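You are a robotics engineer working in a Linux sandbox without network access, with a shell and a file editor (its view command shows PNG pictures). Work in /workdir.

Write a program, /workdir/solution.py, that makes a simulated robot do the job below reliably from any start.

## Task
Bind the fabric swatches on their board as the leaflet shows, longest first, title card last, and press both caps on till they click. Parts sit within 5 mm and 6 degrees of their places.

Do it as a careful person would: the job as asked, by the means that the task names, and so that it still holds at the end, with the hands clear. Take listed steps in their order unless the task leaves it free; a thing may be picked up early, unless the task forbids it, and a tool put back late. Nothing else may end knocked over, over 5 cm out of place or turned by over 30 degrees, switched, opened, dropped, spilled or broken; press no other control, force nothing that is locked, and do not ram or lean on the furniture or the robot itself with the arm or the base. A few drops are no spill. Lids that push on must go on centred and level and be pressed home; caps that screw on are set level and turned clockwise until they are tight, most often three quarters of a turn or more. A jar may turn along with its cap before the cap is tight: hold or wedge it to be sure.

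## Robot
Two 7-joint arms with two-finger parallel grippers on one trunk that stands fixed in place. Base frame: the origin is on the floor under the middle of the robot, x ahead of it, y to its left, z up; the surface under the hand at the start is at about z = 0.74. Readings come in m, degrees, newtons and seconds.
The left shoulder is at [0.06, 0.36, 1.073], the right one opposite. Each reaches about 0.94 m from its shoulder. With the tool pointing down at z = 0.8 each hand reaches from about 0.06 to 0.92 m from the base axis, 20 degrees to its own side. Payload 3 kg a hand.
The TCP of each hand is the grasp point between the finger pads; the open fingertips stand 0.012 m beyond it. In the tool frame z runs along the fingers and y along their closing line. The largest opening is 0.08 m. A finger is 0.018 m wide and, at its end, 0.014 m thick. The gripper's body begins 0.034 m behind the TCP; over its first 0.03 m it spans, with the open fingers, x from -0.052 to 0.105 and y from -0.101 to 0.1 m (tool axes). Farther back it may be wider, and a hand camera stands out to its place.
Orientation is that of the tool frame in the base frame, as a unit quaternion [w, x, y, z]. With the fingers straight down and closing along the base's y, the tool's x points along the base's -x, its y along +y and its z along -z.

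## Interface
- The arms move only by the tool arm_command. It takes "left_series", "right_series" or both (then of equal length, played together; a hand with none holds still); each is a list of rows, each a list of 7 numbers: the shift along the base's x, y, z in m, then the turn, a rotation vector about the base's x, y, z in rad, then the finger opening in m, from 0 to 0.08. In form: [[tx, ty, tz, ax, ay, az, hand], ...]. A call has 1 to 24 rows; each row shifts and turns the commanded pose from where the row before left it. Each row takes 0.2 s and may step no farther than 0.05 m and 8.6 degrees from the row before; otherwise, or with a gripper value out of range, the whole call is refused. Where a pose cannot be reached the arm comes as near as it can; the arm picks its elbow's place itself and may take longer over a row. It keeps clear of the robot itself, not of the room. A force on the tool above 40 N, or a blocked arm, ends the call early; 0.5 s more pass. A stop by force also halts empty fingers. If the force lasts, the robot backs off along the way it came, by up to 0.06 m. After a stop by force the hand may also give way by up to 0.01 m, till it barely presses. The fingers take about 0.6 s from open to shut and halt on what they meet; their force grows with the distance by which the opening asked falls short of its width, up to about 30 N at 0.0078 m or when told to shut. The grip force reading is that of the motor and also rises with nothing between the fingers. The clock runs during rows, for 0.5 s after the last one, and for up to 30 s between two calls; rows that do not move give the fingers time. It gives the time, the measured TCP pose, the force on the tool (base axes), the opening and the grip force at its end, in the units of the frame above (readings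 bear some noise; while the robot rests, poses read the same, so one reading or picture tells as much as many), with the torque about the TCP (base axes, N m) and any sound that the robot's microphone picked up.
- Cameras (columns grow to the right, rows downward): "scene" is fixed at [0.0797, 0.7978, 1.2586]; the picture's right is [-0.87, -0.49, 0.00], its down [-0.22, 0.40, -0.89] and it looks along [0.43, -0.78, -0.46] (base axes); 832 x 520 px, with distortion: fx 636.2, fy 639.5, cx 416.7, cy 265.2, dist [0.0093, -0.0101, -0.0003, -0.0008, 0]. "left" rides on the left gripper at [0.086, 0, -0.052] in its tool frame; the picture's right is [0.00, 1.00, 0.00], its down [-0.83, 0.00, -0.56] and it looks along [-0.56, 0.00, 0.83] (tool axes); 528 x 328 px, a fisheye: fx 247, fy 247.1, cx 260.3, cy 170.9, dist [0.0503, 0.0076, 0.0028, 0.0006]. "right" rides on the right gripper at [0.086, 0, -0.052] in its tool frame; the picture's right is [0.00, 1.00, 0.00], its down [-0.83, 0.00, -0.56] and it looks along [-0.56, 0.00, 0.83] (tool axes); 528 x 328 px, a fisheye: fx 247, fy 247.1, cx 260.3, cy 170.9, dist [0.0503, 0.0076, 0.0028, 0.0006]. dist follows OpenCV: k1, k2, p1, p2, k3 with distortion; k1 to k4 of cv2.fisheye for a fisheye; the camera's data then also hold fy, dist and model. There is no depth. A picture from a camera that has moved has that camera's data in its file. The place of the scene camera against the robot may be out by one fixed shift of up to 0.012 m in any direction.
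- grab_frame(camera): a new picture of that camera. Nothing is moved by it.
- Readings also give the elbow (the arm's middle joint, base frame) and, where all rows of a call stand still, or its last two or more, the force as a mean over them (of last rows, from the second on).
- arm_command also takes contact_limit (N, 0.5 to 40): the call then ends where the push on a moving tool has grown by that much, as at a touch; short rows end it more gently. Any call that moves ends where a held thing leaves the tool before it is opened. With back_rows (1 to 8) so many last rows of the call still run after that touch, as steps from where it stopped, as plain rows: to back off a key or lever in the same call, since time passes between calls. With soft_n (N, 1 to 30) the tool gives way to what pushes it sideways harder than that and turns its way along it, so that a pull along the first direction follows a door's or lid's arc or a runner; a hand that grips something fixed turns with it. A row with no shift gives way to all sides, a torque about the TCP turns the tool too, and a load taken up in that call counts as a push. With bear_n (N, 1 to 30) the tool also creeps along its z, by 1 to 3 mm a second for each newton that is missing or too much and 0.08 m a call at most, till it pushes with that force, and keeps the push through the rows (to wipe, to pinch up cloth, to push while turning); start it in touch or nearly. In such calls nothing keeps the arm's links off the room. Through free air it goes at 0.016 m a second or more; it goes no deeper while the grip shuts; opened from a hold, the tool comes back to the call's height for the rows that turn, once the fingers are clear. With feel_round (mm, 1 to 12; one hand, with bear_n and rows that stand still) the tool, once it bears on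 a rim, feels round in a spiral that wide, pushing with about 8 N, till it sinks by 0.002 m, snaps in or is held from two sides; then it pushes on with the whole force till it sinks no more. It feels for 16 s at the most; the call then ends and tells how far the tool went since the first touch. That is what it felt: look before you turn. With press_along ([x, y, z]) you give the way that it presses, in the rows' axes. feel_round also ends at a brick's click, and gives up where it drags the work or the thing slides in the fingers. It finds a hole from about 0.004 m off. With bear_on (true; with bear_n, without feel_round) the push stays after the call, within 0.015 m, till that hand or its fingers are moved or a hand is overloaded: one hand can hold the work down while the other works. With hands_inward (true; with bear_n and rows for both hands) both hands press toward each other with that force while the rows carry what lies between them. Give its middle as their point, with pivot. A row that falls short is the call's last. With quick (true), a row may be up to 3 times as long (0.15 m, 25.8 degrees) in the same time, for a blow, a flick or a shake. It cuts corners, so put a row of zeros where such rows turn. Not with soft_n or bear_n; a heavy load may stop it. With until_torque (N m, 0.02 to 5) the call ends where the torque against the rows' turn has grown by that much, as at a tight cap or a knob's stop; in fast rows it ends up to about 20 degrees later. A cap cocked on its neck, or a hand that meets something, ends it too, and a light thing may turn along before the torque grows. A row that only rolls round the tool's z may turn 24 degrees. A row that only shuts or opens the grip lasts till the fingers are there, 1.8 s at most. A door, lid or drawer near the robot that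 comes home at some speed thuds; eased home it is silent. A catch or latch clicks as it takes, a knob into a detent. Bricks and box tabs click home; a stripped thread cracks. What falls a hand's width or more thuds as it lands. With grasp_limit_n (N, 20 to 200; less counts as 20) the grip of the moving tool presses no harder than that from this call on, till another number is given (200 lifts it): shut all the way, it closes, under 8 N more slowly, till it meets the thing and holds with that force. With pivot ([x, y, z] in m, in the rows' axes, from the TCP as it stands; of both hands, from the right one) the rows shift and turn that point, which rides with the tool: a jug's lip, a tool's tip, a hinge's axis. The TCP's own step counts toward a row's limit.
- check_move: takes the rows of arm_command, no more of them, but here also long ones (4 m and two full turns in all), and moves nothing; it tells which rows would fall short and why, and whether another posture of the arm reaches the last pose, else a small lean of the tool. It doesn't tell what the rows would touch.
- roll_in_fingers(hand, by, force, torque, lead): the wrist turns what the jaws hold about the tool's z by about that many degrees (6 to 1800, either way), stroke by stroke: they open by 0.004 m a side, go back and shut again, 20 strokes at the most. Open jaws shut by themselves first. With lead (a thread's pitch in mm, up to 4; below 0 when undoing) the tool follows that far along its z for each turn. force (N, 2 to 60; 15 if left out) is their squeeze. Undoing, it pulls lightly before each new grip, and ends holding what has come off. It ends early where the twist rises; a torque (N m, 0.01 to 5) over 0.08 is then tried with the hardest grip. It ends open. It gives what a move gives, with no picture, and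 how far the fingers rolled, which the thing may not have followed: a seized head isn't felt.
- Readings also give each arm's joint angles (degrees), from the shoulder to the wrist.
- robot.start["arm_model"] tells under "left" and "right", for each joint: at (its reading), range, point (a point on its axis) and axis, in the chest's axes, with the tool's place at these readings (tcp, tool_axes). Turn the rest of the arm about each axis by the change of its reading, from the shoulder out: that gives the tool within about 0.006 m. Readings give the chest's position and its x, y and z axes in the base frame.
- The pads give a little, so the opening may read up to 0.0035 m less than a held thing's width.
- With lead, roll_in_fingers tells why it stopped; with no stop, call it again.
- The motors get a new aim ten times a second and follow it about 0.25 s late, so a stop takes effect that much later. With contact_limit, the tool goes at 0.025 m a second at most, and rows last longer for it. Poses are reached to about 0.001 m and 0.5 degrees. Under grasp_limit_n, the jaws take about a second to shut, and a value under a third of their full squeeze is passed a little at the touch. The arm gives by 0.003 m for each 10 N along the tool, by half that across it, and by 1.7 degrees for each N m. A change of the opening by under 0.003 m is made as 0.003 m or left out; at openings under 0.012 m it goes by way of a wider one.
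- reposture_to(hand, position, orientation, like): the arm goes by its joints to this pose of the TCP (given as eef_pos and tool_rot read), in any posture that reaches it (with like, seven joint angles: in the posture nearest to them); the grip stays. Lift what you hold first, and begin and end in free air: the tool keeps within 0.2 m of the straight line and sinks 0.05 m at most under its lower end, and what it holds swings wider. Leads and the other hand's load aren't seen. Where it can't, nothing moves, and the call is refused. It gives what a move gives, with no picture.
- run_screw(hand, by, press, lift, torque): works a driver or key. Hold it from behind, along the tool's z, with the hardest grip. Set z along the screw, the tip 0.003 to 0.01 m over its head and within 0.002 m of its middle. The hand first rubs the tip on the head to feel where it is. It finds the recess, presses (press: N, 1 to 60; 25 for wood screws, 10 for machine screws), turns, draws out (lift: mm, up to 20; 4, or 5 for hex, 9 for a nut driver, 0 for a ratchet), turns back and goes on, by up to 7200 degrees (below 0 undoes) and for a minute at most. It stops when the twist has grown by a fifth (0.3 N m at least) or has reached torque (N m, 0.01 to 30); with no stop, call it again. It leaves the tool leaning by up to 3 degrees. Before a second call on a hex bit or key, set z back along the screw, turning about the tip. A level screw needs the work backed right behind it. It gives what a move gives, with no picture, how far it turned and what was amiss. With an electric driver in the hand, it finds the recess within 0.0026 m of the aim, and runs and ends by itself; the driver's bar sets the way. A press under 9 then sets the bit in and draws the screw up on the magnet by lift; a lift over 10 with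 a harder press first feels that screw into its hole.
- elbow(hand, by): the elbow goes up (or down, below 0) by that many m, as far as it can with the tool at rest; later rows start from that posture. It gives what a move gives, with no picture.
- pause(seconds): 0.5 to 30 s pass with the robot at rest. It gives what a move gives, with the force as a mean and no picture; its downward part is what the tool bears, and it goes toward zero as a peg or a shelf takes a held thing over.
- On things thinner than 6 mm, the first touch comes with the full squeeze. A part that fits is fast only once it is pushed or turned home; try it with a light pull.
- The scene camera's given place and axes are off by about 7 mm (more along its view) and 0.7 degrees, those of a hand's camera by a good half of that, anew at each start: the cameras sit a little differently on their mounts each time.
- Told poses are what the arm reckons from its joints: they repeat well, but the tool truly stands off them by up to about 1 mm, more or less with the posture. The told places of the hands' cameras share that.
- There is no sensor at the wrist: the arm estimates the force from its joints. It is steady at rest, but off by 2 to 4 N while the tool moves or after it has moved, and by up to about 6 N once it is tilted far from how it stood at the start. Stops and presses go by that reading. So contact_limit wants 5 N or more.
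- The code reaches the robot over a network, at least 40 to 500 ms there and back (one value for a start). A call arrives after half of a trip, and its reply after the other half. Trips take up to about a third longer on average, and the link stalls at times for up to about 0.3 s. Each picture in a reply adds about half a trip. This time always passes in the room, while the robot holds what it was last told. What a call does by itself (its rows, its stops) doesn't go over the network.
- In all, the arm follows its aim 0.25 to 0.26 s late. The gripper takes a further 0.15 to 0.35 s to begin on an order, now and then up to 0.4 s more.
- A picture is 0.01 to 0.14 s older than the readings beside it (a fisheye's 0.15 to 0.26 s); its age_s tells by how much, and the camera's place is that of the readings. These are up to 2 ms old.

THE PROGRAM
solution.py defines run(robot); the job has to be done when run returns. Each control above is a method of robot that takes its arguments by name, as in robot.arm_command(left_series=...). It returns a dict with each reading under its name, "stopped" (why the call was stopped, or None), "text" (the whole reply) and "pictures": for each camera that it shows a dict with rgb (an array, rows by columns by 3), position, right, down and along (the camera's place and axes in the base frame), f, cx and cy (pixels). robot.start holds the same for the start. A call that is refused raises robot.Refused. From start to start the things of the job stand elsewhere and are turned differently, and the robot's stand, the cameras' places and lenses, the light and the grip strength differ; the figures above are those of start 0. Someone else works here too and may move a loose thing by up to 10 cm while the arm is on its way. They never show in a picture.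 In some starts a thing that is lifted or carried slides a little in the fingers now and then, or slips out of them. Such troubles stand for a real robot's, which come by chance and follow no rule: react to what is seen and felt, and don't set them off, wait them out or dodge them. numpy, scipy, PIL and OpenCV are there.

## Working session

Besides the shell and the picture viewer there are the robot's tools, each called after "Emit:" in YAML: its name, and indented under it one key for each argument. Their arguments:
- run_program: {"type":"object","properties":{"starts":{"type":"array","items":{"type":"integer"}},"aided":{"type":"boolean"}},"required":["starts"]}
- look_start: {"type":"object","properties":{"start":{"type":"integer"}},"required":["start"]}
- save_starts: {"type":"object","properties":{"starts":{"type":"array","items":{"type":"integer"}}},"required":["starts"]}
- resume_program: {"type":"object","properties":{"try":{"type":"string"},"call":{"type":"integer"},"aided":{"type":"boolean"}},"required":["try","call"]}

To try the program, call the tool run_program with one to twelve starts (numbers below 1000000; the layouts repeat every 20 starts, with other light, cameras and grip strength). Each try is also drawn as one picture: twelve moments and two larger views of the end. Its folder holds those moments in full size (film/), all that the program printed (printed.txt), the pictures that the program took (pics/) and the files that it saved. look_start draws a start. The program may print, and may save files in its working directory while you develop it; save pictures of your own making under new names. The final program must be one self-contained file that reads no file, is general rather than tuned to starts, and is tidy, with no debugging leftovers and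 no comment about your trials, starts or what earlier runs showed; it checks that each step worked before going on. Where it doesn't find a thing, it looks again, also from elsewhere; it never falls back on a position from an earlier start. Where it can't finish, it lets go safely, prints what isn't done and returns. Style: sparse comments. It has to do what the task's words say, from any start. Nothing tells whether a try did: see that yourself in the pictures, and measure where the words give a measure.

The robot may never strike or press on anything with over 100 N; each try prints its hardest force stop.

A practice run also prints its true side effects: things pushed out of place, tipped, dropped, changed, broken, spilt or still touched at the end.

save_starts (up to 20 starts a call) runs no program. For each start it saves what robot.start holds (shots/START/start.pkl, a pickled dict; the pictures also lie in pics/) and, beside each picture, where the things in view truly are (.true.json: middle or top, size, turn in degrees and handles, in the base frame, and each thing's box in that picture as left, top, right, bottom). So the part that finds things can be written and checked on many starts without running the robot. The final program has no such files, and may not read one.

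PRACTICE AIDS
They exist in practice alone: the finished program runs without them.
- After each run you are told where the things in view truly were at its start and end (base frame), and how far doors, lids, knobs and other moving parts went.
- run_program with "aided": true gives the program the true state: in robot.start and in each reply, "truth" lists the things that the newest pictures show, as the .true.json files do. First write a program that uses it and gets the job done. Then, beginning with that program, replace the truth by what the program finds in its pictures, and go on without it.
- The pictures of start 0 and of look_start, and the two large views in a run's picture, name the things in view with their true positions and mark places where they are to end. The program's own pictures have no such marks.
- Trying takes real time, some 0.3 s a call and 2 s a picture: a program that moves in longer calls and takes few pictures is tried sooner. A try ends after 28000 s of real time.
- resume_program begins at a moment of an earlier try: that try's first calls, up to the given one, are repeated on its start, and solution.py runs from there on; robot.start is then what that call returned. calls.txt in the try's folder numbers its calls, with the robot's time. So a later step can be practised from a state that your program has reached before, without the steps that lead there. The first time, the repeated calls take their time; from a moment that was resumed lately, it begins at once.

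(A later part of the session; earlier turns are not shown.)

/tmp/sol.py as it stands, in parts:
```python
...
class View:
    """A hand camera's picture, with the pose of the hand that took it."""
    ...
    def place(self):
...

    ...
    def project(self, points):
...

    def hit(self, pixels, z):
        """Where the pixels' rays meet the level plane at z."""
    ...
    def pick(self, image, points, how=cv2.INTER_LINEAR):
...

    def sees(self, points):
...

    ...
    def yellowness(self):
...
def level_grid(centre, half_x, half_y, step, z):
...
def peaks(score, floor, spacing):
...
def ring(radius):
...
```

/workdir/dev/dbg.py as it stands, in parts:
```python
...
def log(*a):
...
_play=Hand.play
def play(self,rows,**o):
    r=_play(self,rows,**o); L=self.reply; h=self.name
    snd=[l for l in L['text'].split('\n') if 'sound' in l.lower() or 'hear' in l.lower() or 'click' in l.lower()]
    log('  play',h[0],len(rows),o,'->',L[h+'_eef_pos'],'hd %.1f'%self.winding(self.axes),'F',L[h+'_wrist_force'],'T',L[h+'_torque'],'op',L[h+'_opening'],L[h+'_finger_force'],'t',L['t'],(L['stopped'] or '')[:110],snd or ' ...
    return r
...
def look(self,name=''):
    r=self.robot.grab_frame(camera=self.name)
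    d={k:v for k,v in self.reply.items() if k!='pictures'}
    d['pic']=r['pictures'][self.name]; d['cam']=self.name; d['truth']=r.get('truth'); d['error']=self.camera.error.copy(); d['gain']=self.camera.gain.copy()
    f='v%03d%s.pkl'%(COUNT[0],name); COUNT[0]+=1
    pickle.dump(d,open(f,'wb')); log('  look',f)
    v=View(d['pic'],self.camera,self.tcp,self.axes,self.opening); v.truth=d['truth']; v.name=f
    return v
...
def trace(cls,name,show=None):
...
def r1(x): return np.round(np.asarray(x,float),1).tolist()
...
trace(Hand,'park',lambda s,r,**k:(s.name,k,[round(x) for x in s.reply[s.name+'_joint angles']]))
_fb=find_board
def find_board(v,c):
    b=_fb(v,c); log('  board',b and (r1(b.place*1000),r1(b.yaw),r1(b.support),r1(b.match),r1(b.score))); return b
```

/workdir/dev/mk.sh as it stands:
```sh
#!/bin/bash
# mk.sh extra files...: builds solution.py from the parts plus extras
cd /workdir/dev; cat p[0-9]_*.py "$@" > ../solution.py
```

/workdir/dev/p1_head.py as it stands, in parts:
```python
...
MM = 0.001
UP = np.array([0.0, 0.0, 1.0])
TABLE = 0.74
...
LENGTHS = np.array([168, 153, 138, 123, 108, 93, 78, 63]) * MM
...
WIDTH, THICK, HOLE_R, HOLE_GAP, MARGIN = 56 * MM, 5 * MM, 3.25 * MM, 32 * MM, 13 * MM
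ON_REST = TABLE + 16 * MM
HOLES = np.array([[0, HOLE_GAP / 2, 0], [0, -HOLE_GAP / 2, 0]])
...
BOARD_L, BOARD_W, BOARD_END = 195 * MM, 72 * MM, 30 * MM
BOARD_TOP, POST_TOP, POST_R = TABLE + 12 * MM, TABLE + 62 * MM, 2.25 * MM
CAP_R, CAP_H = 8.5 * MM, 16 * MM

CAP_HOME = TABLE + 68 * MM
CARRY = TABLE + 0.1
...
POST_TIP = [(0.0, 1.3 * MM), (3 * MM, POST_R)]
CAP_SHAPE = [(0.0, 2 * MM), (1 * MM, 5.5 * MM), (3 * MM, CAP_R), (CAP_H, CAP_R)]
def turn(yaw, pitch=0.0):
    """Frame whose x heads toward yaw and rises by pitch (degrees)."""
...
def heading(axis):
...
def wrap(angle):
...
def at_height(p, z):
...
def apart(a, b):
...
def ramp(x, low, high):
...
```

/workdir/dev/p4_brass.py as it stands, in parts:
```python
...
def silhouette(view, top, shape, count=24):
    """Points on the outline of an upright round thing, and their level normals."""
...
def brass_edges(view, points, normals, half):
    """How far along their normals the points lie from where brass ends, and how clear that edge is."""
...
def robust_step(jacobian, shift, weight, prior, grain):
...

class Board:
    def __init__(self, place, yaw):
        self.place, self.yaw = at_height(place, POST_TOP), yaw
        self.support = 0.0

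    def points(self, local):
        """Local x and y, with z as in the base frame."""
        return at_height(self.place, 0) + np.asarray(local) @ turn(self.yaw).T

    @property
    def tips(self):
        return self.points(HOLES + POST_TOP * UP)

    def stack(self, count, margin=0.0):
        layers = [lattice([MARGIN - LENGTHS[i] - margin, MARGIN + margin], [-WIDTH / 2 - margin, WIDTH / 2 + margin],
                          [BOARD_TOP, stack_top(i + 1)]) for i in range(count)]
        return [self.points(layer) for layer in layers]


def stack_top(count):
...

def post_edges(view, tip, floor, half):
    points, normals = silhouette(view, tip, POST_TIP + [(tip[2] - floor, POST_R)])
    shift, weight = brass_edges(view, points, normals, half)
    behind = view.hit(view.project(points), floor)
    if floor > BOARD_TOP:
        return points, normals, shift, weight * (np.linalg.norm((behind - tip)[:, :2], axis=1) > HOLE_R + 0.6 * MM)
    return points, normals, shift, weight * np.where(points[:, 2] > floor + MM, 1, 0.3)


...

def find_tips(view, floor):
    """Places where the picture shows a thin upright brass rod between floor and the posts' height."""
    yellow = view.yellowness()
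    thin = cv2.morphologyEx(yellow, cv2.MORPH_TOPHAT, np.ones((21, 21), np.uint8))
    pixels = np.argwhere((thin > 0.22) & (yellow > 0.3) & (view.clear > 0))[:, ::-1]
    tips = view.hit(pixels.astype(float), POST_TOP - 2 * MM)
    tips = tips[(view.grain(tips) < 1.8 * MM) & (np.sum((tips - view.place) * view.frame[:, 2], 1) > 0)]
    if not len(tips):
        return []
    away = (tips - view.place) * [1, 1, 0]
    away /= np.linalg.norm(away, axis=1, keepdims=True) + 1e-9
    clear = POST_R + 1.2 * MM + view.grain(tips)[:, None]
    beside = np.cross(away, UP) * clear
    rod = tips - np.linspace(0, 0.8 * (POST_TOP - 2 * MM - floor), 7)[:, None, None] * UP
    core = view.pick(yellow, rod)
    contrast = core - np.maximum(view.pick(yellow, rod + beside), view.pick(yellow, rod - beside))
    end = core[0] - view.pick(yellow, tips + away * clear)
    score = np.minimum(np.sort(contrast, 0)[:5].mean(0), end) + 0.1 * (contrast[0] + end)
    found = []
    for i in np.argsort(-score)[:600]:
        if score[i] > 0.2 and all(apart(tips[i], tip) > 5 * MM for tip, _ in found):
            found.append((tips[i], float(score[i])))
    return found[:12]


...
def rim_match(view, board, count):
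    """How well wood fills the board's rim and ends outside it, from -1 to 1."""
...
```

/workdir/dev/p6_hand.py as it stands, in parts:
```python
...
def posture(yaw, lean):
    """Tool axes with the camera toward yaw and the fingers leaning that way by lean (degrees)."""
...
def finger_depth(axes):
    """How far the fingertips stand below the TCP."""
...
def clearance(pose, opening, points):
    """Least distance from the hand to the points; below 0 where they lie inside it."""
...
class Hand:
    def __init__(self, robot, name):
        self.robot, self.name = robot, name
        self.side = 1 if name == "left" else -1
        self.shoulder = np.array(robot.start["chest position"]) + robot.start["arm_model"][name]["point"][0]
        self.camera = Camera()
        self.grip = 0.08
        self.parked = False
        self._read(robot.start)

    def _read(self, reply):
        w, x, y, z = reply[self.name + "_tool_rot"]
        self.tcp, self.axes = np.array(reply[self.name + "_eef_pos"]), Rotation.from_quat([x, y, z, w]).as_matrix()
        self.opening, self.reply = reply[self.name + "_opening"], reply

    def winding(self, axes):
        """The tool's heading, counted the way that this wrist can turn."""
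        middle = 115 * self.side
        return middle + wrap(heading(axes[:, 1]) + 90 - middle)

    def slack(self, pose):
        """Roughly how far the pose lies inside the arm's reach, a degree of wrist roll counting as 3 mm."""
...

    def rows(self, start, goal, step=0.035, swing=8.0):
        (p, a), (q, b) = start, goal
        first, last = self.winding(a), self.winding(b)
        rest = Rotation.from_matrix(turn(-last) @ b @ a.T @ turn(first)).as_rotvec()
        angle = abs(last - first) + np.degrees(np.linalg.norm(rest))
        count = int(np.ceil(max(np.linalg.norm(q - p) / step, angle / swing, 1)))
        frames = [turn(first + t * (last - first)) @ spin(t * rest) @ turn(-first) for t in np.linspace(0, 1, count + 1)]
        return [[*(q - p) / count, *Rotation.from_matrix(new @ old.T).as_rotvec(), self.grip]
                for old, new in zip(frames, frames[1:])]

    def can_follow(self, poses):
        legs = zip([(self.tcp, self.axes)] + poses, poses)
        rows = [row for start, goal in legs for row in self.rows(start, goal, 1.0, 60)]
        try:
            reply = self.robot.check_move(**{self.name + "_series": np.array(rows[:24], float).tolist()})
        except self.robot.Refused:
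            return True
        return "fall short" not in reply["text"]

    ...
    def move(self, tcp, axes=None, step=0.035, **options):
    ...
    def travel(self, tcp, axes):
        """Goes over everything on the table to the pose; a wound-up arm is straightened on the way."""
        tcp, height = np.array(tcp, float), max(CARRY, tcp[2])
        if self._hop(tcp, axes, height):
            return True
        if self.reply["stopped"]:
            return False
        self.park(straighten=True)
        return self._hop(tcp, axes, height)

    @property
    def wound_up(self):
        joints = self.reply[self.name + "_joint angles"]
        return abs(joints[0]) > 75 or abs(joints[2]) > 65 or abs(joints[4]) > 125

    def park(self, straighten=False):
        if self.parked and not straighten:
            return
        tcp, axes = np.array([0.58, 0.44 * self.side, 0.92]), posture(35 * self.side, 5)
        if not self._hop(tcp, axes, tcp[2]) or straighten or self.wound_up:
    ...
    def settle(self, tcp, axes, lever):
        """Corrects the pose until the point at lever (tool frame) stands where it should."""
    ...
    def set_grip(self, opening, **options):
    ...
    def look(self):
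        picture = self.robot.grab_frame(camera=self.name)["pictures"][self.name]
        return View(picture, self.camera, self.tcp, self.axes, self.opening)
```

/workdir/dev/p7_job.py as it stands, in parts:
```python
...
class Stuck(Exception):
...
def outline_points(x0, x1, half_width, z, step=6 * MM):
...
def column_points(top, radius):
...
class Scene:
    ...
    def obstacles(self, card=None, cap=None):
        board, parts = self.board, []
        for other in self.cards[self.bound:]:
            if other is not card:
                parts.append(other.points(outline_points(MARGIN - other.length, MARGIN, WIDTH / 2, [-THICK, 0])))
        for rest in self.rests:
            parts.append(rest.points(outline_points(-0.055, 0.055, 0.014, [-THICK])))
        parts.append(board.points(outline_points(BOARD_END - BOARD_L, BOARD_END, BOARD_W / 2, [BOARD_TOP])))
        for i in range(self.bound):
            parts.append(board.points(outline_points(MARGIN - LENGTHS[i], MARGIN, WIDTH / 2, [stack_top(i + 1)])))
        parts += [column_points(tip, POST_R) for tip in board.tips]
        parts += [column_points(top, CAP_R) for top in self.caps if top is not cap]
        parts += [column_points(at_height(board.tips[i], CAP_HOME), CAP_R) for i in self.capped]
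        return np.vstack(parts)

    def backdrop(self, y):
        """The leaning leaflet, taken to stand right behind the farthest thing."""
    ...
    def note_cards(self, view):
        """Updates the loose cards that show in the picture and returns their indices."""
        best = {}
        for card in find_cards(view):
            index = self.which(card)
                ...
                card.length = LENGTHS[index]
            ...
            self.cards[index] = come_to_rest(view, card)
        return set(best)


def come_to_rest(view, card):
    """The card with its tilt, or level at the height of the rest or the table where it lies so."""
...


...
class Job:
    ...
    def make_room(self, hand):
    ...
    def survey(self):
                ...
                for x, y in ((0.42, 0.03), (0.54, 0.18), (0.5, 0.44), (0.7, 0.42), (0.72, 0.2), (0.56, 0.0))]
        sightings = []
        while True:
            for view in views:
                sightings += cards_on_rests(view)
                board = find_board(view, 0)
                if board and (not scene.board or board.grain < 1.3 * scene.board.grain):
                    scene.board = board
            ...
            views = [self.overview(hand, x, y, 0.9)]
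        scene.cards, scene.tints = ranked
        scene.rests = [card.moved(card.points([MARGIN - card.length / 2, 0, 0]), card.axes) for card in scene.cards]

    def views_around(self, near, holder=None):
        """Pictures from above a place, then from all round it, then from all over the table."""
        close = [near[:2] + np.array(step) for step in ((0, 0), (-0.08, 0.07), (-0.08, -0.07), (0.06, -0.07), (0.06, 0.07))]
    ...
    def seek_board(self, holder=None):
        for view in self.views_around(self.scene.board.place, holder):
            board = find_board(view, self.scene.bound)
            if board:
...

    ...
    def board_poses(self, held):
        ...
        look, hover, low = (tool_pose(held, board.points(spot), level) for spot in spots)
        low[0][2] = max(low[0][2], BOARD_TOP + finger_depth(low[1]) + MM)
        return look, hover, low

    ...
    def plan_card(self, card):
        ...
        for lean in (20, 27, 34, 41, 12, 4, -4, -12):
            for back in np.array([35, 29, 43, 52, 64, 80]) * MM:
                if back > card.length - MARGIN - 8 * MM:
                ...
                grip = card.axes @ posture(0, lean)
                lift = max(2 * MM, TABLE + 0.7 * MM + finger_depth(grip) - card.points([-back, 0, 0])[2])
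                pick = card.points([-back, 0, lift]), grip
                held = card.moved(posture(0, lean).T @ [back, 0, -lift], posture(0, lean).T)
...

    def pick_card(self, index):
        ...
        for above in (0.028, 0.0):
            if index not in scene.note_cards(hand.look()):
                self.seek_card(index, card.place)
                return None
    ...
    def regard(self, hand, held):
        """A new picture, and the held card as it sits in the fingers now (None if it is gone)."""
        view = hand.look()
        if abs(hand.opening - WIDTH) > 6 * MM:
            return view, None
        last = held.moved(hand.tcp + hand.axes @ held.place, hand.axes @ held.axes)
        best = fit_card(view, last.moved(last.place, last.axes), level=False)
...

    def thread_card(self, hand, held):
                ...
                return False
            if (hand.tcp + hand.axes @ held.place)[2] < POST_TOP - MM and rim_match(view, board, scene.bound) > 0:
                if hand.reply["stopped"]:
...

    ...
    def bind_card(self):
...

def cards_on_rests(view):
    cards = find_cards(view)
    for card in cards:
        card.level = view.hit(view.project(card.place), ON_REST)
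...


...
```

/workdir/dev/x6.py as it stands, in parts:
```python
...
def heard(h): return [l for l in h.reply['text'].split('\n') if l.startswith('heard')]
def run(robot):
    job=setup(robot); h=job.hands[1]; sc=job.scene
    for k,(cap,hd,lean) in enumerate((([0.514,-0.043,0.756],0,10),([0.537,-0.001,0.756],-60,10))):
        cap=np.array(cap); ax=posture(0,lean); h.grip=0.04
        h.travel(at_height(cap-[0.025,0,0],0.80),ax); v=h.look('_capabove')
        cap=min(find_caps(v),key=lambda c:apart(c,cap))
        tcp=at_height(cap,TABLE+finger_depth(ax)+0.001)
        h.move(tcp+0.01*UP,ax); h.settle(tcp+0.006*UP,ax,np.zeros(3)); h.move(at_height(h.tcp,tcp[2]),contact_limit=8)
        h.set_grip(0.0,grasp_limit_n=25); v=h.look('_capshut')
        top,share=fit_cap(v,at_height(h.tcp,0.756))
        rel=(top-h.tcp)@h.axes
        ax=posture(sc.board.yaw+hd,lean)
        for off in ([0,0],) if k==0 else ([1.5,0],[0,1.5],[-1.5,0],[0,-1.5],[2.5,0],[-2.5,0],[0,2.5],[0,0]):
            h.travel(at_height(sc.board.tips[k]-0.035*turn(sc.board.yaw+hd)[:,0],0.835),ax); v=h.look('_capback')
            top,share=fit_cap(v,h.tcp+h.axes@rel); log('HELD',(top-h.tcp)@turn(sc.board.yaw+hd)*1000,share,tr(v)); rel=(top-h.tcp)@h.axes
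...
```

View /tmp/m.png

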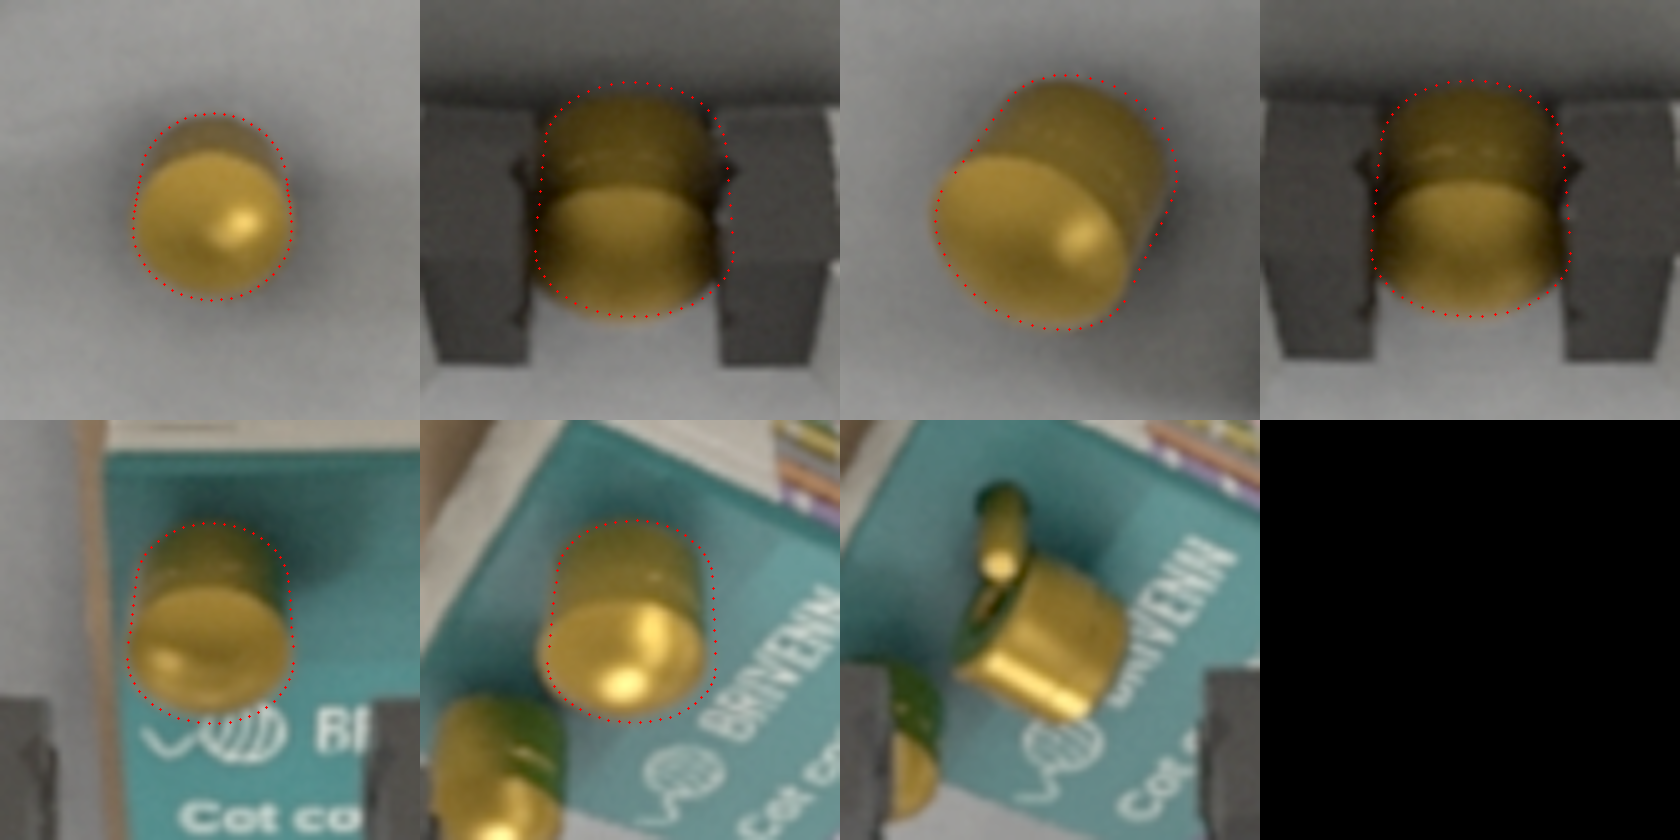

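```bash
cd /workdir; python3 - <<'E'
s=open('dev/p1_head.py').read()
s=s.replace('CAP_R, CAP_H = 8.5 * MM','CAP_R, CAP_H = 8.3 * MM').replace('CAP_HOME = TABLE + 68 * MM','CAP_HOME = TABLE + 70 * MM')
s=s.replace('ON_REST = TABLE + 16 * MM','ON_REST, SPINE_TOP = TABLE + 16 * MM, TABLE + 5 * MM')
open('dev/p1_head.py','w').write(s)

s=open('dev/p4_brass.py').read()
a=s.index('class Board:'); b=s.index('    def points(self, local)')
s=s[:a]+'''def fit_upright(view, top, shape, windows, floor=None):
    """An upright brass thing's top, moved onto its outline, with how many outline points agree and how many show."""
    grain = float(view.grain(top))
    for half in windows:
        points, normals = silhouette(view, top, shape)
        shift, weight = brass_edges(view, points, normals, half * MM)
        if floor is not None:
            behind = view.hit(view.project(points), floor)
            weight *= np.linalg.norm((behind - top)[:, :2], axis=1) > HOLE_R + 0.6 * MM
        x, good = robust_step(np.column_stack([normals[:, :2], np.ones(len(points))]), shift, weight,
                              np.array([0.05, 0.05, 1.0]), grain)
        top = top + [x[0], x[1], 0]
    return top, float(np.sum(good * weight)), int(np.sum(view.sees(points)))


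def fit_post(view, tip, floor):
    shape = POST_TIP + [(POST_TOP - floor, POST_R)]
    return fit_upright(view, at_height(tip, POST_TOP), shape, (1.8, 1.2, 1.0), floor)[:2]


def fit_cap(view, top):
    top, agree, shown = fit_upright(view, top, CAP_SHAPE, (3.0, 1.8, 1.2))
    return top, agree / max(shown, 20)


class Board:
    def __init__(self, left, right, grain):
        self.tips = np.array([at_height(left, POST_TOP), at_height(right, POST_TOP)])
        self.place, self.yaw, self.grain = self.tips.mean(0), wrap(heading(left - right) - 90), grain

'''+s[b:]
a=s.index('    @property\n    def tips'); b=s.index('    def stack(self')
s=s[:a]+s[b:]
a=s.index('def post_edges('); b=s.index('def find_tips(')
s=s[:a]+s[b:]
s=s.replace('''    return found[:12]
''','''    fits = [(*fit_post(view, tip, floor), score) for tip, score in found[:12]]
    return [(tip, score) for tip, agree, score in fits if agree > 4]
''')
a=s.index('def find_board('); 
s=s[:a]+'''def find_board(view, count, capped=()):
    """The board with that many cards on it and caps on these posts, or None."""
    tips = find_tips(view, stack_top(count)) if len(capped) < 2 else []
    caps = [(top, 1.0) for top in find_caps(view, CAP_HOME)] if capped else []
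    best, most = None, 0.0
    for left, first in (caps if 0 in capped else tips):
        for right, second in (caps if 1 in capped else tips):
            grain = float(view.grain(left))
            if abs(apart(left, right) - HOLE_GAP) < MM + 2 * grain:
                board = Board(left, right, grain)
                match = rim_match(view, board, count)
                if match > 0.3 and match * min(first, second) > most:
                    best, most = board, match * min(first, second)
    return best


def find_caps(view, z=TABLE + CAP_H):
    """Tops of the brass things of a cap's size that stand with their top at z."""
    step, height = MM, view.place[2] - z
    grid = level_grid(view.place, min(0.3, 2 * height), min(0.32, 2 * height), step, z - CAP_H / 2)
    yellow = view.pick(view.yellowness(), grid)
    usable = cv2.erode((view.sees(grid) & (view.grain(grid) < 2.1 * MM)).astype(np.uint8), ring(6))
    around = ring(17).astype(np.float32)
    core = cv2.blur(np.minimum(yellow, 1.1), (11, 11))
    score = (core - cv2.filter2D(yellow, -1, around / around.sum())) * usable * (core > 0.78)
    caps = []
    for at in peaks(score, 0.42, 15)[:10]:
        top, share = fit_cap(view, at_height(grid[at], z))
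        if share > 0.5 and all(apart(top, cap) > CAP_R for cap in caps):
            caps.append(top)
    return caps


'''
open('dev/p4_brass.py','w').write(s)

s=open('dev/p6_hand.py').read()
s=s.replace('''        self.parked = False
        self._read(robot.start)''','''        self.parked = False
        self.heard = ""
        self._read(robot.start)''')
s=s.replace('''        self.opening, self.reply = reply[self.name + "_opening"], reply
''','''        self.opening, self.reply = reply[self.name + "_opening"], reply
        self._listen(reply)

    def _listen(self, reply):
        self.heard += "".join(line for line in reply["text"].splitlines() if line.startswith("heard"))
''')
s=s.replace('''        picture = self.robot.grab_frame(camera=self.name)["pictures"][self.name]
        return View(picture,''','''        reply = self.robot.grab_frame(camera=self.name)
        self._listen(reply)
        return View(reply["pictures"][self.name],''')
a=s.index('    def can_follow('); b=s.index('    def play(')
s=s[:a]+s[b:]
s=s.replace('def rows(self, start, goal, step=0.035, swing=8.0):','def rows(self, start, goal, step=0.035):').replace('angle / swing','angle / 8.0')
open('dev/p6_hand.py','w').write(s)

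s=open('dev/p7_job.py').read()
s=s.replace('''        for rest in self.rests:
            parts.append(rest.points(outline_points(-0.055, 0.055, 0.014, [-THICK])))
''','''        for rest in self.rests:
            if card is None or abs(card.place[2] - ON_REST) > 2 * MM:
                parts.append(rest.points(outline_points(-0.055, 0.055, 0.014, [-THICK])))
                parts.append(rest.points(outline_points(-0.01, 0.01, 0.044, [SPINE_TOP - ON_REST])))
''')
s=s.replace('''                lift = max(2 * MM, TABLE + 0.7 * MM + finger_depth(grip) - card.points([-back, 0, 0])[2])
''','''                over_spine = card.place[2] > ON_REST - 2 * MM and abs(back + 3 * MM + MARGIN - card.length / 2) < 17 * MM
                floor = SPINE_TOP if over_spine else TABLE
                lift = max(2 * MM, floor + 0.7 * MM + finger_depth(grip) - card.points([-back, 0, 0])[2])
''')
s=s.replace('for back in np.array([35, 29, 43, 52, 64, 80]) * MM:','for back in np.array([35, 29, 42, 49, 56, 66, 80]) * MM:')
s=s.replace('low[0][2] = max(low[0][2], BOARD_TOP + finger_depth(low[1]) + MM)','low[0][2] = max(low[0][2], stack_top(self.scene.bound) + finger_depth(low[1]) + MM)')
s=s.replace('[2] < POST_TOP - MM and rim_match','[2] < POST_TOP + 1.5 * MM and rim_match')
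s=s.replace('board = find_board(view, self.scene.bound)','board = find_board(view, self.scene.bound, self.scene.capped)')
s=s.replace('''                board = find_board(view, 0)
''','''                caps += find_caps(view)
                board = find_board(view, 0)
''').replace('''        sightings = []
        while True''','''        sightings, caps = [], []
        while True''')
s=s.replace('''        scene.cards, scene.tints = ranked
''','''        scene.cards, scene.tints = ranked
        for top in sorted(caps, key=lambda top: -sum(apart(top, other) < 5 * MM for other in caps)):
            if len(scene.caps) < 2 and scene.is_loose(top) and all(apart(top, other) > CAP_R for other in scene.caps):
                scene.caps.append(top)
''')
s=s.replace('''def come_to_rest(''','''    def is_loose(self, top):
        local = (top - self.board.place) @ turn(self.board.yaw)
        return not (BOARD_END - BOARD_L < local[0] < BOARD_END + 5 * MM and abs(local[1]) < BOARD_W / 2 + 5 * MM)

    def note_caps(self, view):
        """The loose caps that show in the picture; they replace those that should have shown."""
        seen = [top for top in find_caps(view) if self.is_loose(top)]
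        unseen = [top for top in self.caps if all(apart(top, new) > CAP_R for new in seen)
                  and not (view.sees(column_points(top, 2 * CAP_R)).all() and view.grain(top) < MM)]
        self.caps = (seen + unseen)[:max(len(seen), 2 - len(self.capped))]
        return seen


def come_to_rest(''').replace('''        return set(best)


    def is_loose''','''        return set(best)

    def is_loose''')
s=s.replace('''            if index not in scene.note_cards(hand.look()):
''','''            view = hand.look()
            scene.note_caps(view)
            if index not in scene.note_cards(view):
''')
s=s.replace('''

def cards_on_rests(''','''
    # ------------------------------------------------------------ caps

    def best_heading(self, hand, tcp, lean, opening, around):
        """The cost and the tool axes of the best way to stand at tcp and to look at it from behind."""
        around = around[np.linalg.norm(around - tcp, axis=1) < 0.2]
        options = []
        for yaw in range(-180, 180, 10):
            axes = posture(yaw, lean)
            reach = min(hand.slack((tcp, axes)), hand.slack((peek_from(tcp, axes), axes)))
            room = clearance((tcp, axes), opening, around)
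            if reach > 2 * MM and room > -MM:
                roll = hand.side * (hand.winding(axes) - heading(tcp - hand.shoulder))
                options.append((2 * ramp(-reach, -0.035, 0) + 4 * ramp(-room, -6 * MM, 0) + abs(roll - 30) / 300, yaw))
        cost, yaw = min(options, default=(np.inf, 0))
        return cost, posture(yaw, lean)

    def post_heading(self, hand, post, lean):
        scene = self.scene
        other = scene.board.tips[1 - post]
        beside = column_points(at_height(other, CAP_HOME), CAP_R) if scene.capped else column_points(other, POST_R)
        tcp = at_height(scene.board.tips[post], CAP_HOME - CAP_H + finger_depth(posture(0, lean)))
        return self.best_heading(hand, tcp, lean, 0.025, np.vstack([beside, scene.backdrop(tcp[1])]))

    def plan_cap(self, top, post):
        around = np.vstack([self.scene.obstacles(cap=top), self.scene.backdrop(top[1])])
        plans = []
        for lean in (5, 14, 23, 32):
            tcp = at_height(top, top[2] - CAP_H + finger_depth(posture(0, lean)) + 0.7 * MM)
            for hand in self.hands:
                rest = self.post_heading(hand, post, lean)[0] + lean / 25 - hand.side * top[1]
                for opening in (0.034, 0.025):
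                    cost, axes = self.best_heading(hand, tcp, lean, opening, around)
                    plans.append((rest + cost + (opening < 0.03), hand, lean, opening, tcp[2], axes))
        cost, *plan = min(plans, key=lambda plan: plan[0])
        return plan if np.isfinite(cost) else None

    def pick_cap(self, post):
        """Takes a loose cap; returns the hand, its lean and the cap's top in its frame, or None to try anew."""
        scene = self.scene
        if not scene.caps and not any(scene.note_caps(view) for view in self.views_around(self.last_cap)):
            raise Stuck("a cap was not found")
        top = self.last_cap = min(scene.caps, key=lambda top: apart(top, scene.board.place))
        plan = self.plan_cap(top, post)
        if not plan:
            raise Stuck("a cap is out of reach")
        hand, lean, opening, z, axes = plan
        self.make_room(hand)
        hand.grip = opening
        hand.travel(peek_from(top, axes), axes)
        for above in (0.025, 0.0):
            seen = [new for new in scene.note_caps(hand.look()) if apart(new, top) < 8 * MM]
            if not seen:
                scene.caps = [other for other in scene.caps if other is not top]
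                return None
            top = seen[0]
            if above:
                hand.move(at_height(top, hand.tcp[2]), axes)
            if not hand.move(at_height(top, z + above), axes, contact_limit=9) and hand.tcp[2] > z + 2.5 * MM:
                return None
        hand.set_grip(0.0, grasp_limit_n=25)
        top, share = fit_cap(hand.look(), at_height(hand.tcp, top[2]))
        if abs(hand.opening - 2 * CAP_R) > 3 * MM or share < 0.4 or apart(top, hand.tcp) > 4 * MM:
            hand.set_grip(opening)
            return None
        scene.caps = [other for other in scene.caps if apart(other, top) > CAP_R]
        held = (top - hand.tcp) @ hand.axes
        hand.move(at_height(hand.tcp, CARRY))
        return hand, lean, held

    def regard_cap(self, hand, held):
        """A new picture, and the cap's top as it sits in the fingers now (None if it is gone)."""
        view = hand.look()
        if abs(hand.opening - 2 * CAP_R) > 4 * MM:
            return view, None
        last = hand.tcp + hand.axes @ held
        fits = [fit_cap(view, last - sunk * MM * UP) for sunk in (0, 3, 6)]
        top, share = max(fits, key=lambda fit: fit[1])
        if share < 0.4:
            return view, held
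        top = view.hit(view.project(top - CAP_H / 2 * UP), last[2] - CAP_H / 2) + CAP_H / 2 * UP
        away = (last - view.place) * [1, 1, 0]
        outward = (top - last) @ away / (away @ away)
        if outward * np.linalg.norm(away) < -1.2 * MM:
            top = top - outward * away + outward * (view.place[2] - last[2] + CAP_H / 2) * UP
        return view, (top - hand.tcp) @ hand.axes

    def set_cap(self, hand, lean, held, post):
        """Sets the held cap on the post and pushes it down; tells whether it is let go there."""
        scene, misses = self.scene, 0
        for _ in range(12):
            axes = self.post_heading(hand, post, lean)[1]
            hand.travel(peek_from(scene.board.tips[post], axes), axes)
            view, held = self.regard_cap(hand, held)
            if held is None:
                return False
            old, board = scene.board, find_board(view, scene.bound, scene.capped)
            if not board:
                self.seek_board(hand)
                continue
            scene.board = board
            if apart(board.place, old.place) > 0.012 or abs(wrap(board.yaw - old.yaw)) > 8:
                continue
            guess = np.array([(0, 0), (1.5, 0), (-1.5, 0), (3, 0), (-3, 0), (0, 1.5), (0, -1.5)][misses % 7] + (0,)) * MM
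            aim = board.tips[post] + (CAP_H + 3 * MM) * UP + turn(hand.winding(axes)) @ guess
            for _ in range(3):
                there = hand.move(aim - axes @ held + 3 * MM * UP, axes) and hand.settle(aim - axes @ held, axes, held)
                before, (view, held) = held, self.regard_cap(hand, held)
                steady = held is not None and np.linalg.norm(held - before) < 0.8 * MM
                if steady or held is None or not there:
                    break
            if held is None:
                return False
            if not steady or not there or rim_match(view, board, scene.bound) < 0.2:
                continue
            hand.shift((CAP_HOME + 2 * MM - aim[2]) * UP, step=3 * MM, contact_limit=7)
            if (hand.tcp + hand.axes @ held)[2] < CAP_HOME + 4.5 * MM:
                hand.heard = ""
                hand.shift(-0.014 * UP, step=3 * MM, contact_limit=14)
                if (hand.tcp + hand.axes @ held)[2] > CAP_HOME - 6 * MM:
                    hand.set_grip(0.025)
                    return True
            misses += 1
        raise Stuck("a cap would not go on its post")

    def cap_is_home(self, hand, post):
        """Checks that the cap sits on its post, and presses it from above until it clicks."""
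        scene, axes = self.scene, hand.axes
        for force in (15, 25, 33, 0):
            hand.grip = 0.025
            hand.travel(peek_from(scene.board.tips[post], axes), axes)
            board = find_board(hand.look(), scene.bound, scene.capped + [post])
            if "snap" in hand.heard or "click" in hand.heard:
                scene.board = board or scene.board
                return True
            if not board:
                return False
            scene.board, hand.grip = board, 0.0
            tcp = at_height(board.tips[post], CAP_HOME) - 0.012 * axes[:, 2]
            if force and hand.move(at_height(tcp, hand.tcp[2]), axes):
                hand.move(tcp - 0.025 * UP, step=5 * MM, contact_limit=force)
                hand.shift(0.015 * UP)
        raise Stuck("a cap did not click")

    def fit_cap_on(self, post):
        self.last_cap = self.scene.board.place
        for _ in range(12):
            picked = self.pick_cap(post)
            if not picked:
                continue
            hand, lean, held = picked
            if self.set_cap(hand, lean, held, post) and self.cap_is_home(hand, post):
                self.scene.capped.append(post)
                return
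            self.last_cap = hand.tcp
            hand.set_grip(0.034)
        raise Stuck("a cap could not be put on its post")


def peek_from(point, axes):
    """Where the TCP stands for the camera to look down on the point from a little ahead of it."""
    camera = axes @ [0.086, 0, -0.052]
    return at_height(point - camera + 0.02 * turn(heading(axes[:, 1]) + 90)[:, 0], CARRY - 0.005)


def cards_on_rests(''')
s+='''def run(robot):
    job = Job(robot)
    try:
        job.survey()
        while job.scene.bound < len(LENGTHS):
            job.bind_card()
        for post in (0, 1):
            job.fit_cap_on(post)
        print("Done: all cards are bound and both caps clicked.")
    except Stuck as trouble:
        print(f"Not done: {trouble}; {job.scene.bound} cards and {len(job.scene.capped)} caps are on.")
    for hand in job.hands:
        hand.park()
'''
open('dev/p7_job.py','w').write(s)

s=open('dev/dbg.py').read()
a=s.index('_fb=find_board')
s=s[:a]+'''_fb=find_board
def find_board(v,c,k=()):
    b=_fb(v,c,k); log('  board',b and (r1(b.place*1000),r1(b.yaw),r1(apart(*b.tips)*1000),r1(rim_match(v,b,c)))); return b
trace(Job,'plan_cap',lambda s,r,t,p:r and (p,r[0].name,r[1],r[2],r1(r[0].winding(r[4])),r1(t*1000)))
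trace(Job,'pick_cap',lambda s,r,p:r and r1(r[2]*1000))
trace(Job,'regard_cap',lambda s,r,h,held:None if r[1] is None else r1(h.axes@r[1]@turn(h.winding(h.axes))*1000))
trace(Job,'set_cap'); trace(Job,'cap_is_home')
_run=run
def run(robot):
    import traceback
    try: _run(robot)
    except Exception:
        log(traceback.format_exc()); raise
'''
s=s.replace("    r=self.robot.grab_frame(camera=self.name)\n","    r=self.robot.grab_frame(camera=self.name); self._listen(r)\n")
open('dev/dbg.py','w').write(s)
E
cat > dev/rep.py <<'E'
import sys,glob,os,re,pickle,numpy as np
from collections import Counter
for r in sorted(glob.glob(f'/workdir/runs/{sys.argv[1]}_start*'),key=lambda r:int(r.split('start')[1])):
    L=open(r+'/log.txt').read().split('\n') if os.path.exists(r+'/log.txt') else []
    P=open(r+'/printed.txt').read().strip().split('\n') if os.path.exists(r+'/printed.txt') else ['']
    c=Counter()
    for l in L:
        for k in ('PICK_CARD False','THREAD_CARD False','CARD_IS_HOME False','SEEK_CARD','SEEK_BOARD','PICK_CAP None','SET_CAP False','CAP_IS_HOME False','out of reach','straighten','board None','thud','left the','np.False_','Traceback'):
            if k in l and not (k=='board None' and not c['started']): c[k]+=1
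        if l.startswith('PLAN_CARD'): c['started']=1
        if "'contact_limit': 7}" in l and 'stopped' in l: c['touch7']+=1
        if "'contact_limit': 9}" in l and 'stopped' in l: c['touch9']+=1
        if re.search(r"'contact_limit': (15|25|33)}",l): c['toppress']+=1
    c.pop('started',None)
    print(os.path.basename(r),P[-1][:100],dict(c))
E
dev/mk.sh dbg.py; python3 -c "import sys; sys.path.insert(0,'.'); import solution"
```

```text
(no output)
```

Emit:
run_program:
  starts: [0,2,3,4]
  aided: true

```text
start 0: the program ran to its end; ended at 237 s after 186 calls; force stops 0; side effects: swatch yellow is still touched; picture: runs/014_start0/film.png
truly, at the start (base frame, m): swatch board middle [0.463, -0.126, 0.771], turned 93.0 degrees; fabric swatch middle [0.673, -0.177, 0.753], turned -84.0 degrees; fabric swatch middle [0.514, 0.301, 0.753], turned -72.0 degrees; fabric swatch middle [0.568, 0.135, 0.753], turned -72.0 degrees; fabric swatch middle [0.69, -0.35, 0.753], turned -84.0 degrees; fabric swatch middle [0.487, 0.383, 0.753], turned -72.0 degrees; fabric swatch middle [0.664, -0.09, 0.753], turned -84.0 degrees; fabric swatch middle [0.541, 0.218, 0.753], turned -72.0 degrees; title card middle [0.682, -0.263, 0.753], turned -84.0 degrees; brass cap middle [0.696, 0.055, 0.748], turned -76.0 degrees; brass cap middle [0.69, 0.004, 0.748], turned -61.0 degrees; card rest middle [0.528, 0.259, 0.745], turned -72.0 degrees; card rest middle [0.677, -0.22, 0.745], turned -84.0 degrees; swatch leaflet middle [0.869, 0.092, 0.873], turned -91.0 degrees
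truly, at the end (base frame, m): swatch board middle [0.464, -0.126, 0.771], turned 93.0 degrees; fabric swatch middle [0.467, -0.126, 0.754], turned 93.0 degrees; fabric swatch middle [0.459, -0.126, 0.759], turned 93.0 degrees; fabric swatch middle [0.453, -0.127, 0.764], turned 92.0 degrees; fabric swatch middle [0.594, -0.449, 0.909], turned -125.0 degrees; fabric swatch middle [0.487, 0.383, 0.753], turned -72.0 degrees; fabric swatch middle [0.664, -0.09, 0.753], turned -84.0 degrees; fabric swatch middle [0.541, 0.218, 0.753], turned -72.0 degrees; title card middle [0.682, -0.263, 0.753], turned -84.0 degrees; brass cap middle [0.696, 0.055, 0.748], turned -76.0 degrees; brass cap middle [0.69, 0.004, 0.748], turned -61.0 degrees; card rest middle [0.528, 0.259, 0.745], turned -72.0 degrees; card rest middle [0.677, -0.22, 0.745], turned -84.0 degrees; mitten pack middle [0.59, -0.78, 0.748], turned -4.0 degrees; folded bib middle [0.45, -0.78, 0.748], turned 3.0 degrees
Not done: a card would not go over the posts; 3 cards and 0 caps are on.

start 2: the program ran to its end; ended at 546 s after 361 calls; force stops 0; side effects: swatch cap is still touched; picture: runs/014_start2/film.png
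truly, at the start (base frame, m): swatch board middle [0.631, 0.067, 0.771], turned -88.0 degrees; fabric swatch middle [0.658, -0.126, 0.753], turned -90.0 degrees; fabric swatch middle [0.535, 0.415, 0.753], turned -101.0 degrees; fabric swatch middle [0.502, 0.245, 0.753], turned -101.0 degrees; fabric swatch middle [0.657, -0.3, 0.753], turned -90.0 degrees; fabric swatch middle [0.552, 0.501, 0.753], turned -101.0 degrees; fabric swatch middle [0.659, -0.039, 0.753], turned -90.0 degrees; fabric swatch middle [0.519, 0.33, 0.753], turned -101.0 degrees; title card middle [0.658, -0.213, 0.753], turned -90.0 degrees; brass cap middle [0.502, 0.096, 0.748], turned -57.0 degrees; brass cap middle [0.471, -0.175, 0.748], turned -2.0 degrees; card rest middle [0.527, 0.373, 0.745], turned -101.0 degrees; swatch leaflet middle [0.905, 0.212, 0.873], turned -87.0 degrees; card rest middle [0.658, -0.17, 0.745], turned -90.0 degrees
truly, at the end (base frame, m): swatch board middle [0.631, 0.066, 0.771], turned -88.0 degrees; fabric swatch middle [0.628, 0.066, 0.754], turned -87.0 degrees; fabric swatch middle [0.635, 0.066, 0.759], turned -87.0 degrees; fabric swatch middle [0.643, 0.067, 0.764], turned -88.0 degrees; fabric swatch middle [0.651, 0.067, 0.769], turned -88.0 degrees; fabric swatch middle [0.659, 0.068, 0.774], turned -88.0 degrees; fabric swatch middle [0.665, 0.068, 0.779], turned -88.0 degrees; fabric swatch middle [0.673, 0.068, 0.784], turned -87.0 degrees; title card middle [0.68, 0.068, 0.789], turned -87.0 degrees; brass cap middle [0.579, 0.44, 0.915], turned -22.0 degrees; brass cap middle [0.471, -0.175, 0.748], turned -2.0 degrees; card rest middle [0.527, 0.373, 0.745], turned -101.0 degrees; mitten pack middle [0.59, -0.68, 0.748], turned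 -4.0 degrees; folded bib middle [0.45, -0.68, 0.748], turned 3.0 degrees; card rest middle [0.658, -0.169, 0.745], turned -90.0 degrees; teal mailer left inner wall middle [0.488, -0.786, 0.741], turned to 0.0 degrees (shut 90.0, open 0.0)
truly, parts that move: teal mailer left inner wall turns from 90 (shut) to 0 (open) degrees: 0 at the start, 0 to 0 on the way, 0 at the end; teal mailer left wall top turns from 90 (shut) to 0 (open) degrees: 0 at the start, 0 to 0 on the way, 0 at the end
Not done: a cap would not go on its post; 8 cards and 0 caps are on.

start 3: the program ran to its end; ended at 384 s after 189 calls; force stops 0; side effects: none; picture: runs/014_start3/film.png
truly, at the start (base frame, m): swatch board middle [0.624, -0.007, 0.771], turned -76.0 degrees; fabric swatch middle [0.636, -0.214, 0.753], turned -89.0 degrees; fabric swatch middle [0.605, 0.275, 0.753], turned -96.0 degrees; fabric swatch middle [0.586, 0.102, 0.753], turned -96.0 degrees; fabric swatch middle [0.64, -0.388, 0.753], turned -89.0 degrees; fabric swatch middle [0.614, 0.362, 0.753], turned -96.0 degrees; fabric swatch middle [0.634, -0.127, 0.753], turned -89.0 degrees; fabric swatch middle [0.595, 0.189, 0.753], turned -96.0 degrees; title card middle [0.638, -0.301, 0.753], turned -89.0 degrees; brass cap middle [0.436, 0.235, 0.748], turned -121.0 degrees; brass cap middle [0.494, -0.28, 0.748], turned 31.0 degrees; card rest middle [0.637, -0.258, 0.745], turned -89.0 degrees; card rest middle [0.6, 0.232, 0.745], turned -96.0 degrees
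truly, at the end (base frame, m): swatch board middle [0.624, -0.007, 0.771], turned -76.0 degrees; fabric swatch middle [0.621, -0.008, 0.754], turned -76.0 degrees; fabric swatch middle [0.628, -0.006, 0.759], turned -76.0 degrees; fabric swatch middle [0.635, -0.004, 0.764], turned -76.0 degrees; fabric swatch middle [0.642, -0.003, 0.769], turned -76.0 degrees; fabric swatch middle [0.614, 0.362, 0.753], turned -96.0 degrees; fabric swatch middle [0.634, -0.127, 0.753], turned -89.0 degrees; fabric swatch middle [0.595, 0.189, 0.753], turned -96.0 degrees; title card middle [0.638, -0.301, 0.753], turned -89.0 degrees; brass cap middle [0.436, 0.235, 0.748], turned -121.0 degrees; brass cap middle [0.494, -0.28, 0.748], turned 31.0 degrees; card rest middle [0.637, -0.258, 0.745], turned -89.0 degrees; card rest middle [0.6, 0.232, 0.745], turned -96.0 degrees; mitten pack middle [0.59, -0.78, 0.748], turned -4.0 degrees; folded bib middle [0.45, -0.78, 0.748], turned 3.0 degrees; swatch leaflet middle [0.861, -0.111, 0.873], turned -96.0 degrees
Not done: card 4 was not found again; 3 cards and 0 caps are on.

start 4: the program ran to its end; ended at 235 s after 106 calls; force stops 0; side effects: none; picture: runs/014_start4/film.png
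truly, at the start (base frame, m): swatch board middle [0.615, 0.049, 0.771], turned -87.0 degrees; fabric swatch middle [0.721, -0.126, 0.753], turned -91.0 degrees; fabric swatch middle [0.705, 0.37, 0.753], turned -84.0 degrees; fabric swatch middle [0.721, 0.197, 0.753], turned -84.0 degrees; fabric swatch middle [0.719, -0.3, 0.753], turned -91.0 degrees; fabric swatch middle [0.696, 0.457, 0.753], turned -84.0 degrees; fabric swatch middle [0.722, -0.039, 0.753], turned -91.0 degrees; fabric swatch middle [0.713, 0.283, 0.753], turned -84.0 degrees; title card middle [0.72, -0.213, 0.753], turned -91.0 degrees; brass cap middle [0.528, -0.079, 0.748], turned 5.0 degrees; brass cap middle [0.476, -0.036, 0.748], turned -89.0 degrees; card rest middle [0.709, 0.327, 0.745], turned -84.0 degrees; card rest middle [0.721, -0.17, 0.745], turned -91.0 degrees
truly, at the end (base frame, m): swatch board middle [0.615, 0.049, 0.771], turned -87.0 degrees; fabric swatch middle [0.58, 0.048, 0.754], turned -87.0 degrees; fabric swatch middle [0.705, 0.37, 0.753], turned -84.0 degrees; fabric swatch middle [0.721, 0.197, 0.753], turned -84.0 degrees; fabric swatch middle [0.719, -0.3, 0.753], turned -91.0 degrees; fabric swatch middle [0.696, 0.457, 0.753], turned -84.0 degrees; fabric swatch middle [0.722, -0.039, 0.753], turned -91.0 degrees; fabric swatch middle [0.713, 0.283, 0.753], turned -84.0 degrees; title card middle [0.72, -0.213, 0.753], turned -91.0 degrees; brass cap middle [0.528, -0.079, 0.748], turned 5.0 degrees; brass cap middle [0.476, -0.036, 0.748], turned -89.0 degrees; card rest middle [0.709, 0.327, 0.745], turned -84.0 degrees; folded bib middle [0.55, -0.68, 0.748], turned 3.0 degrees; mitten pack middle [0.69, -0.68, 0.748], turned -4.0 degrees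; card rest middle [0.721, -0.17, 0.745], turned -91.0 degrees; teal mailer left inner wall middle [0.588, -0.786, 0.741], turned to 0.0 degrees (shut 90.0, open 0.0)
truly, parts that move: teal mailer left inner wall turns from 90 (shut) to 0 (open) degrees: 0 at the start, 0 to 0 on the way, 0 at the end
Not done: card 1 was not found again; 0 cards and 0 caps are on.
```

```bash
cd /workdir; python3 dev/rep.py 014
```

```text
014_start0 Not done: a card would not go over the posts; 3 cards and 0 caps are on. {}
014_start2 Not done: a cap would not go on its post; 8 cards and 0 caps are on. {'board None': 51, 'SEEK_BOARD': 12}
014_start3 Not done: card 4 was not found again; 3 cards and 0 caps are on. {'CARD_IS_HOME False': 1}
014_start4 Not done: card 1 was not found again; 0 cards and 0 caps are on. {'left the': 1, 'THREAD_CARD False': 1}
```

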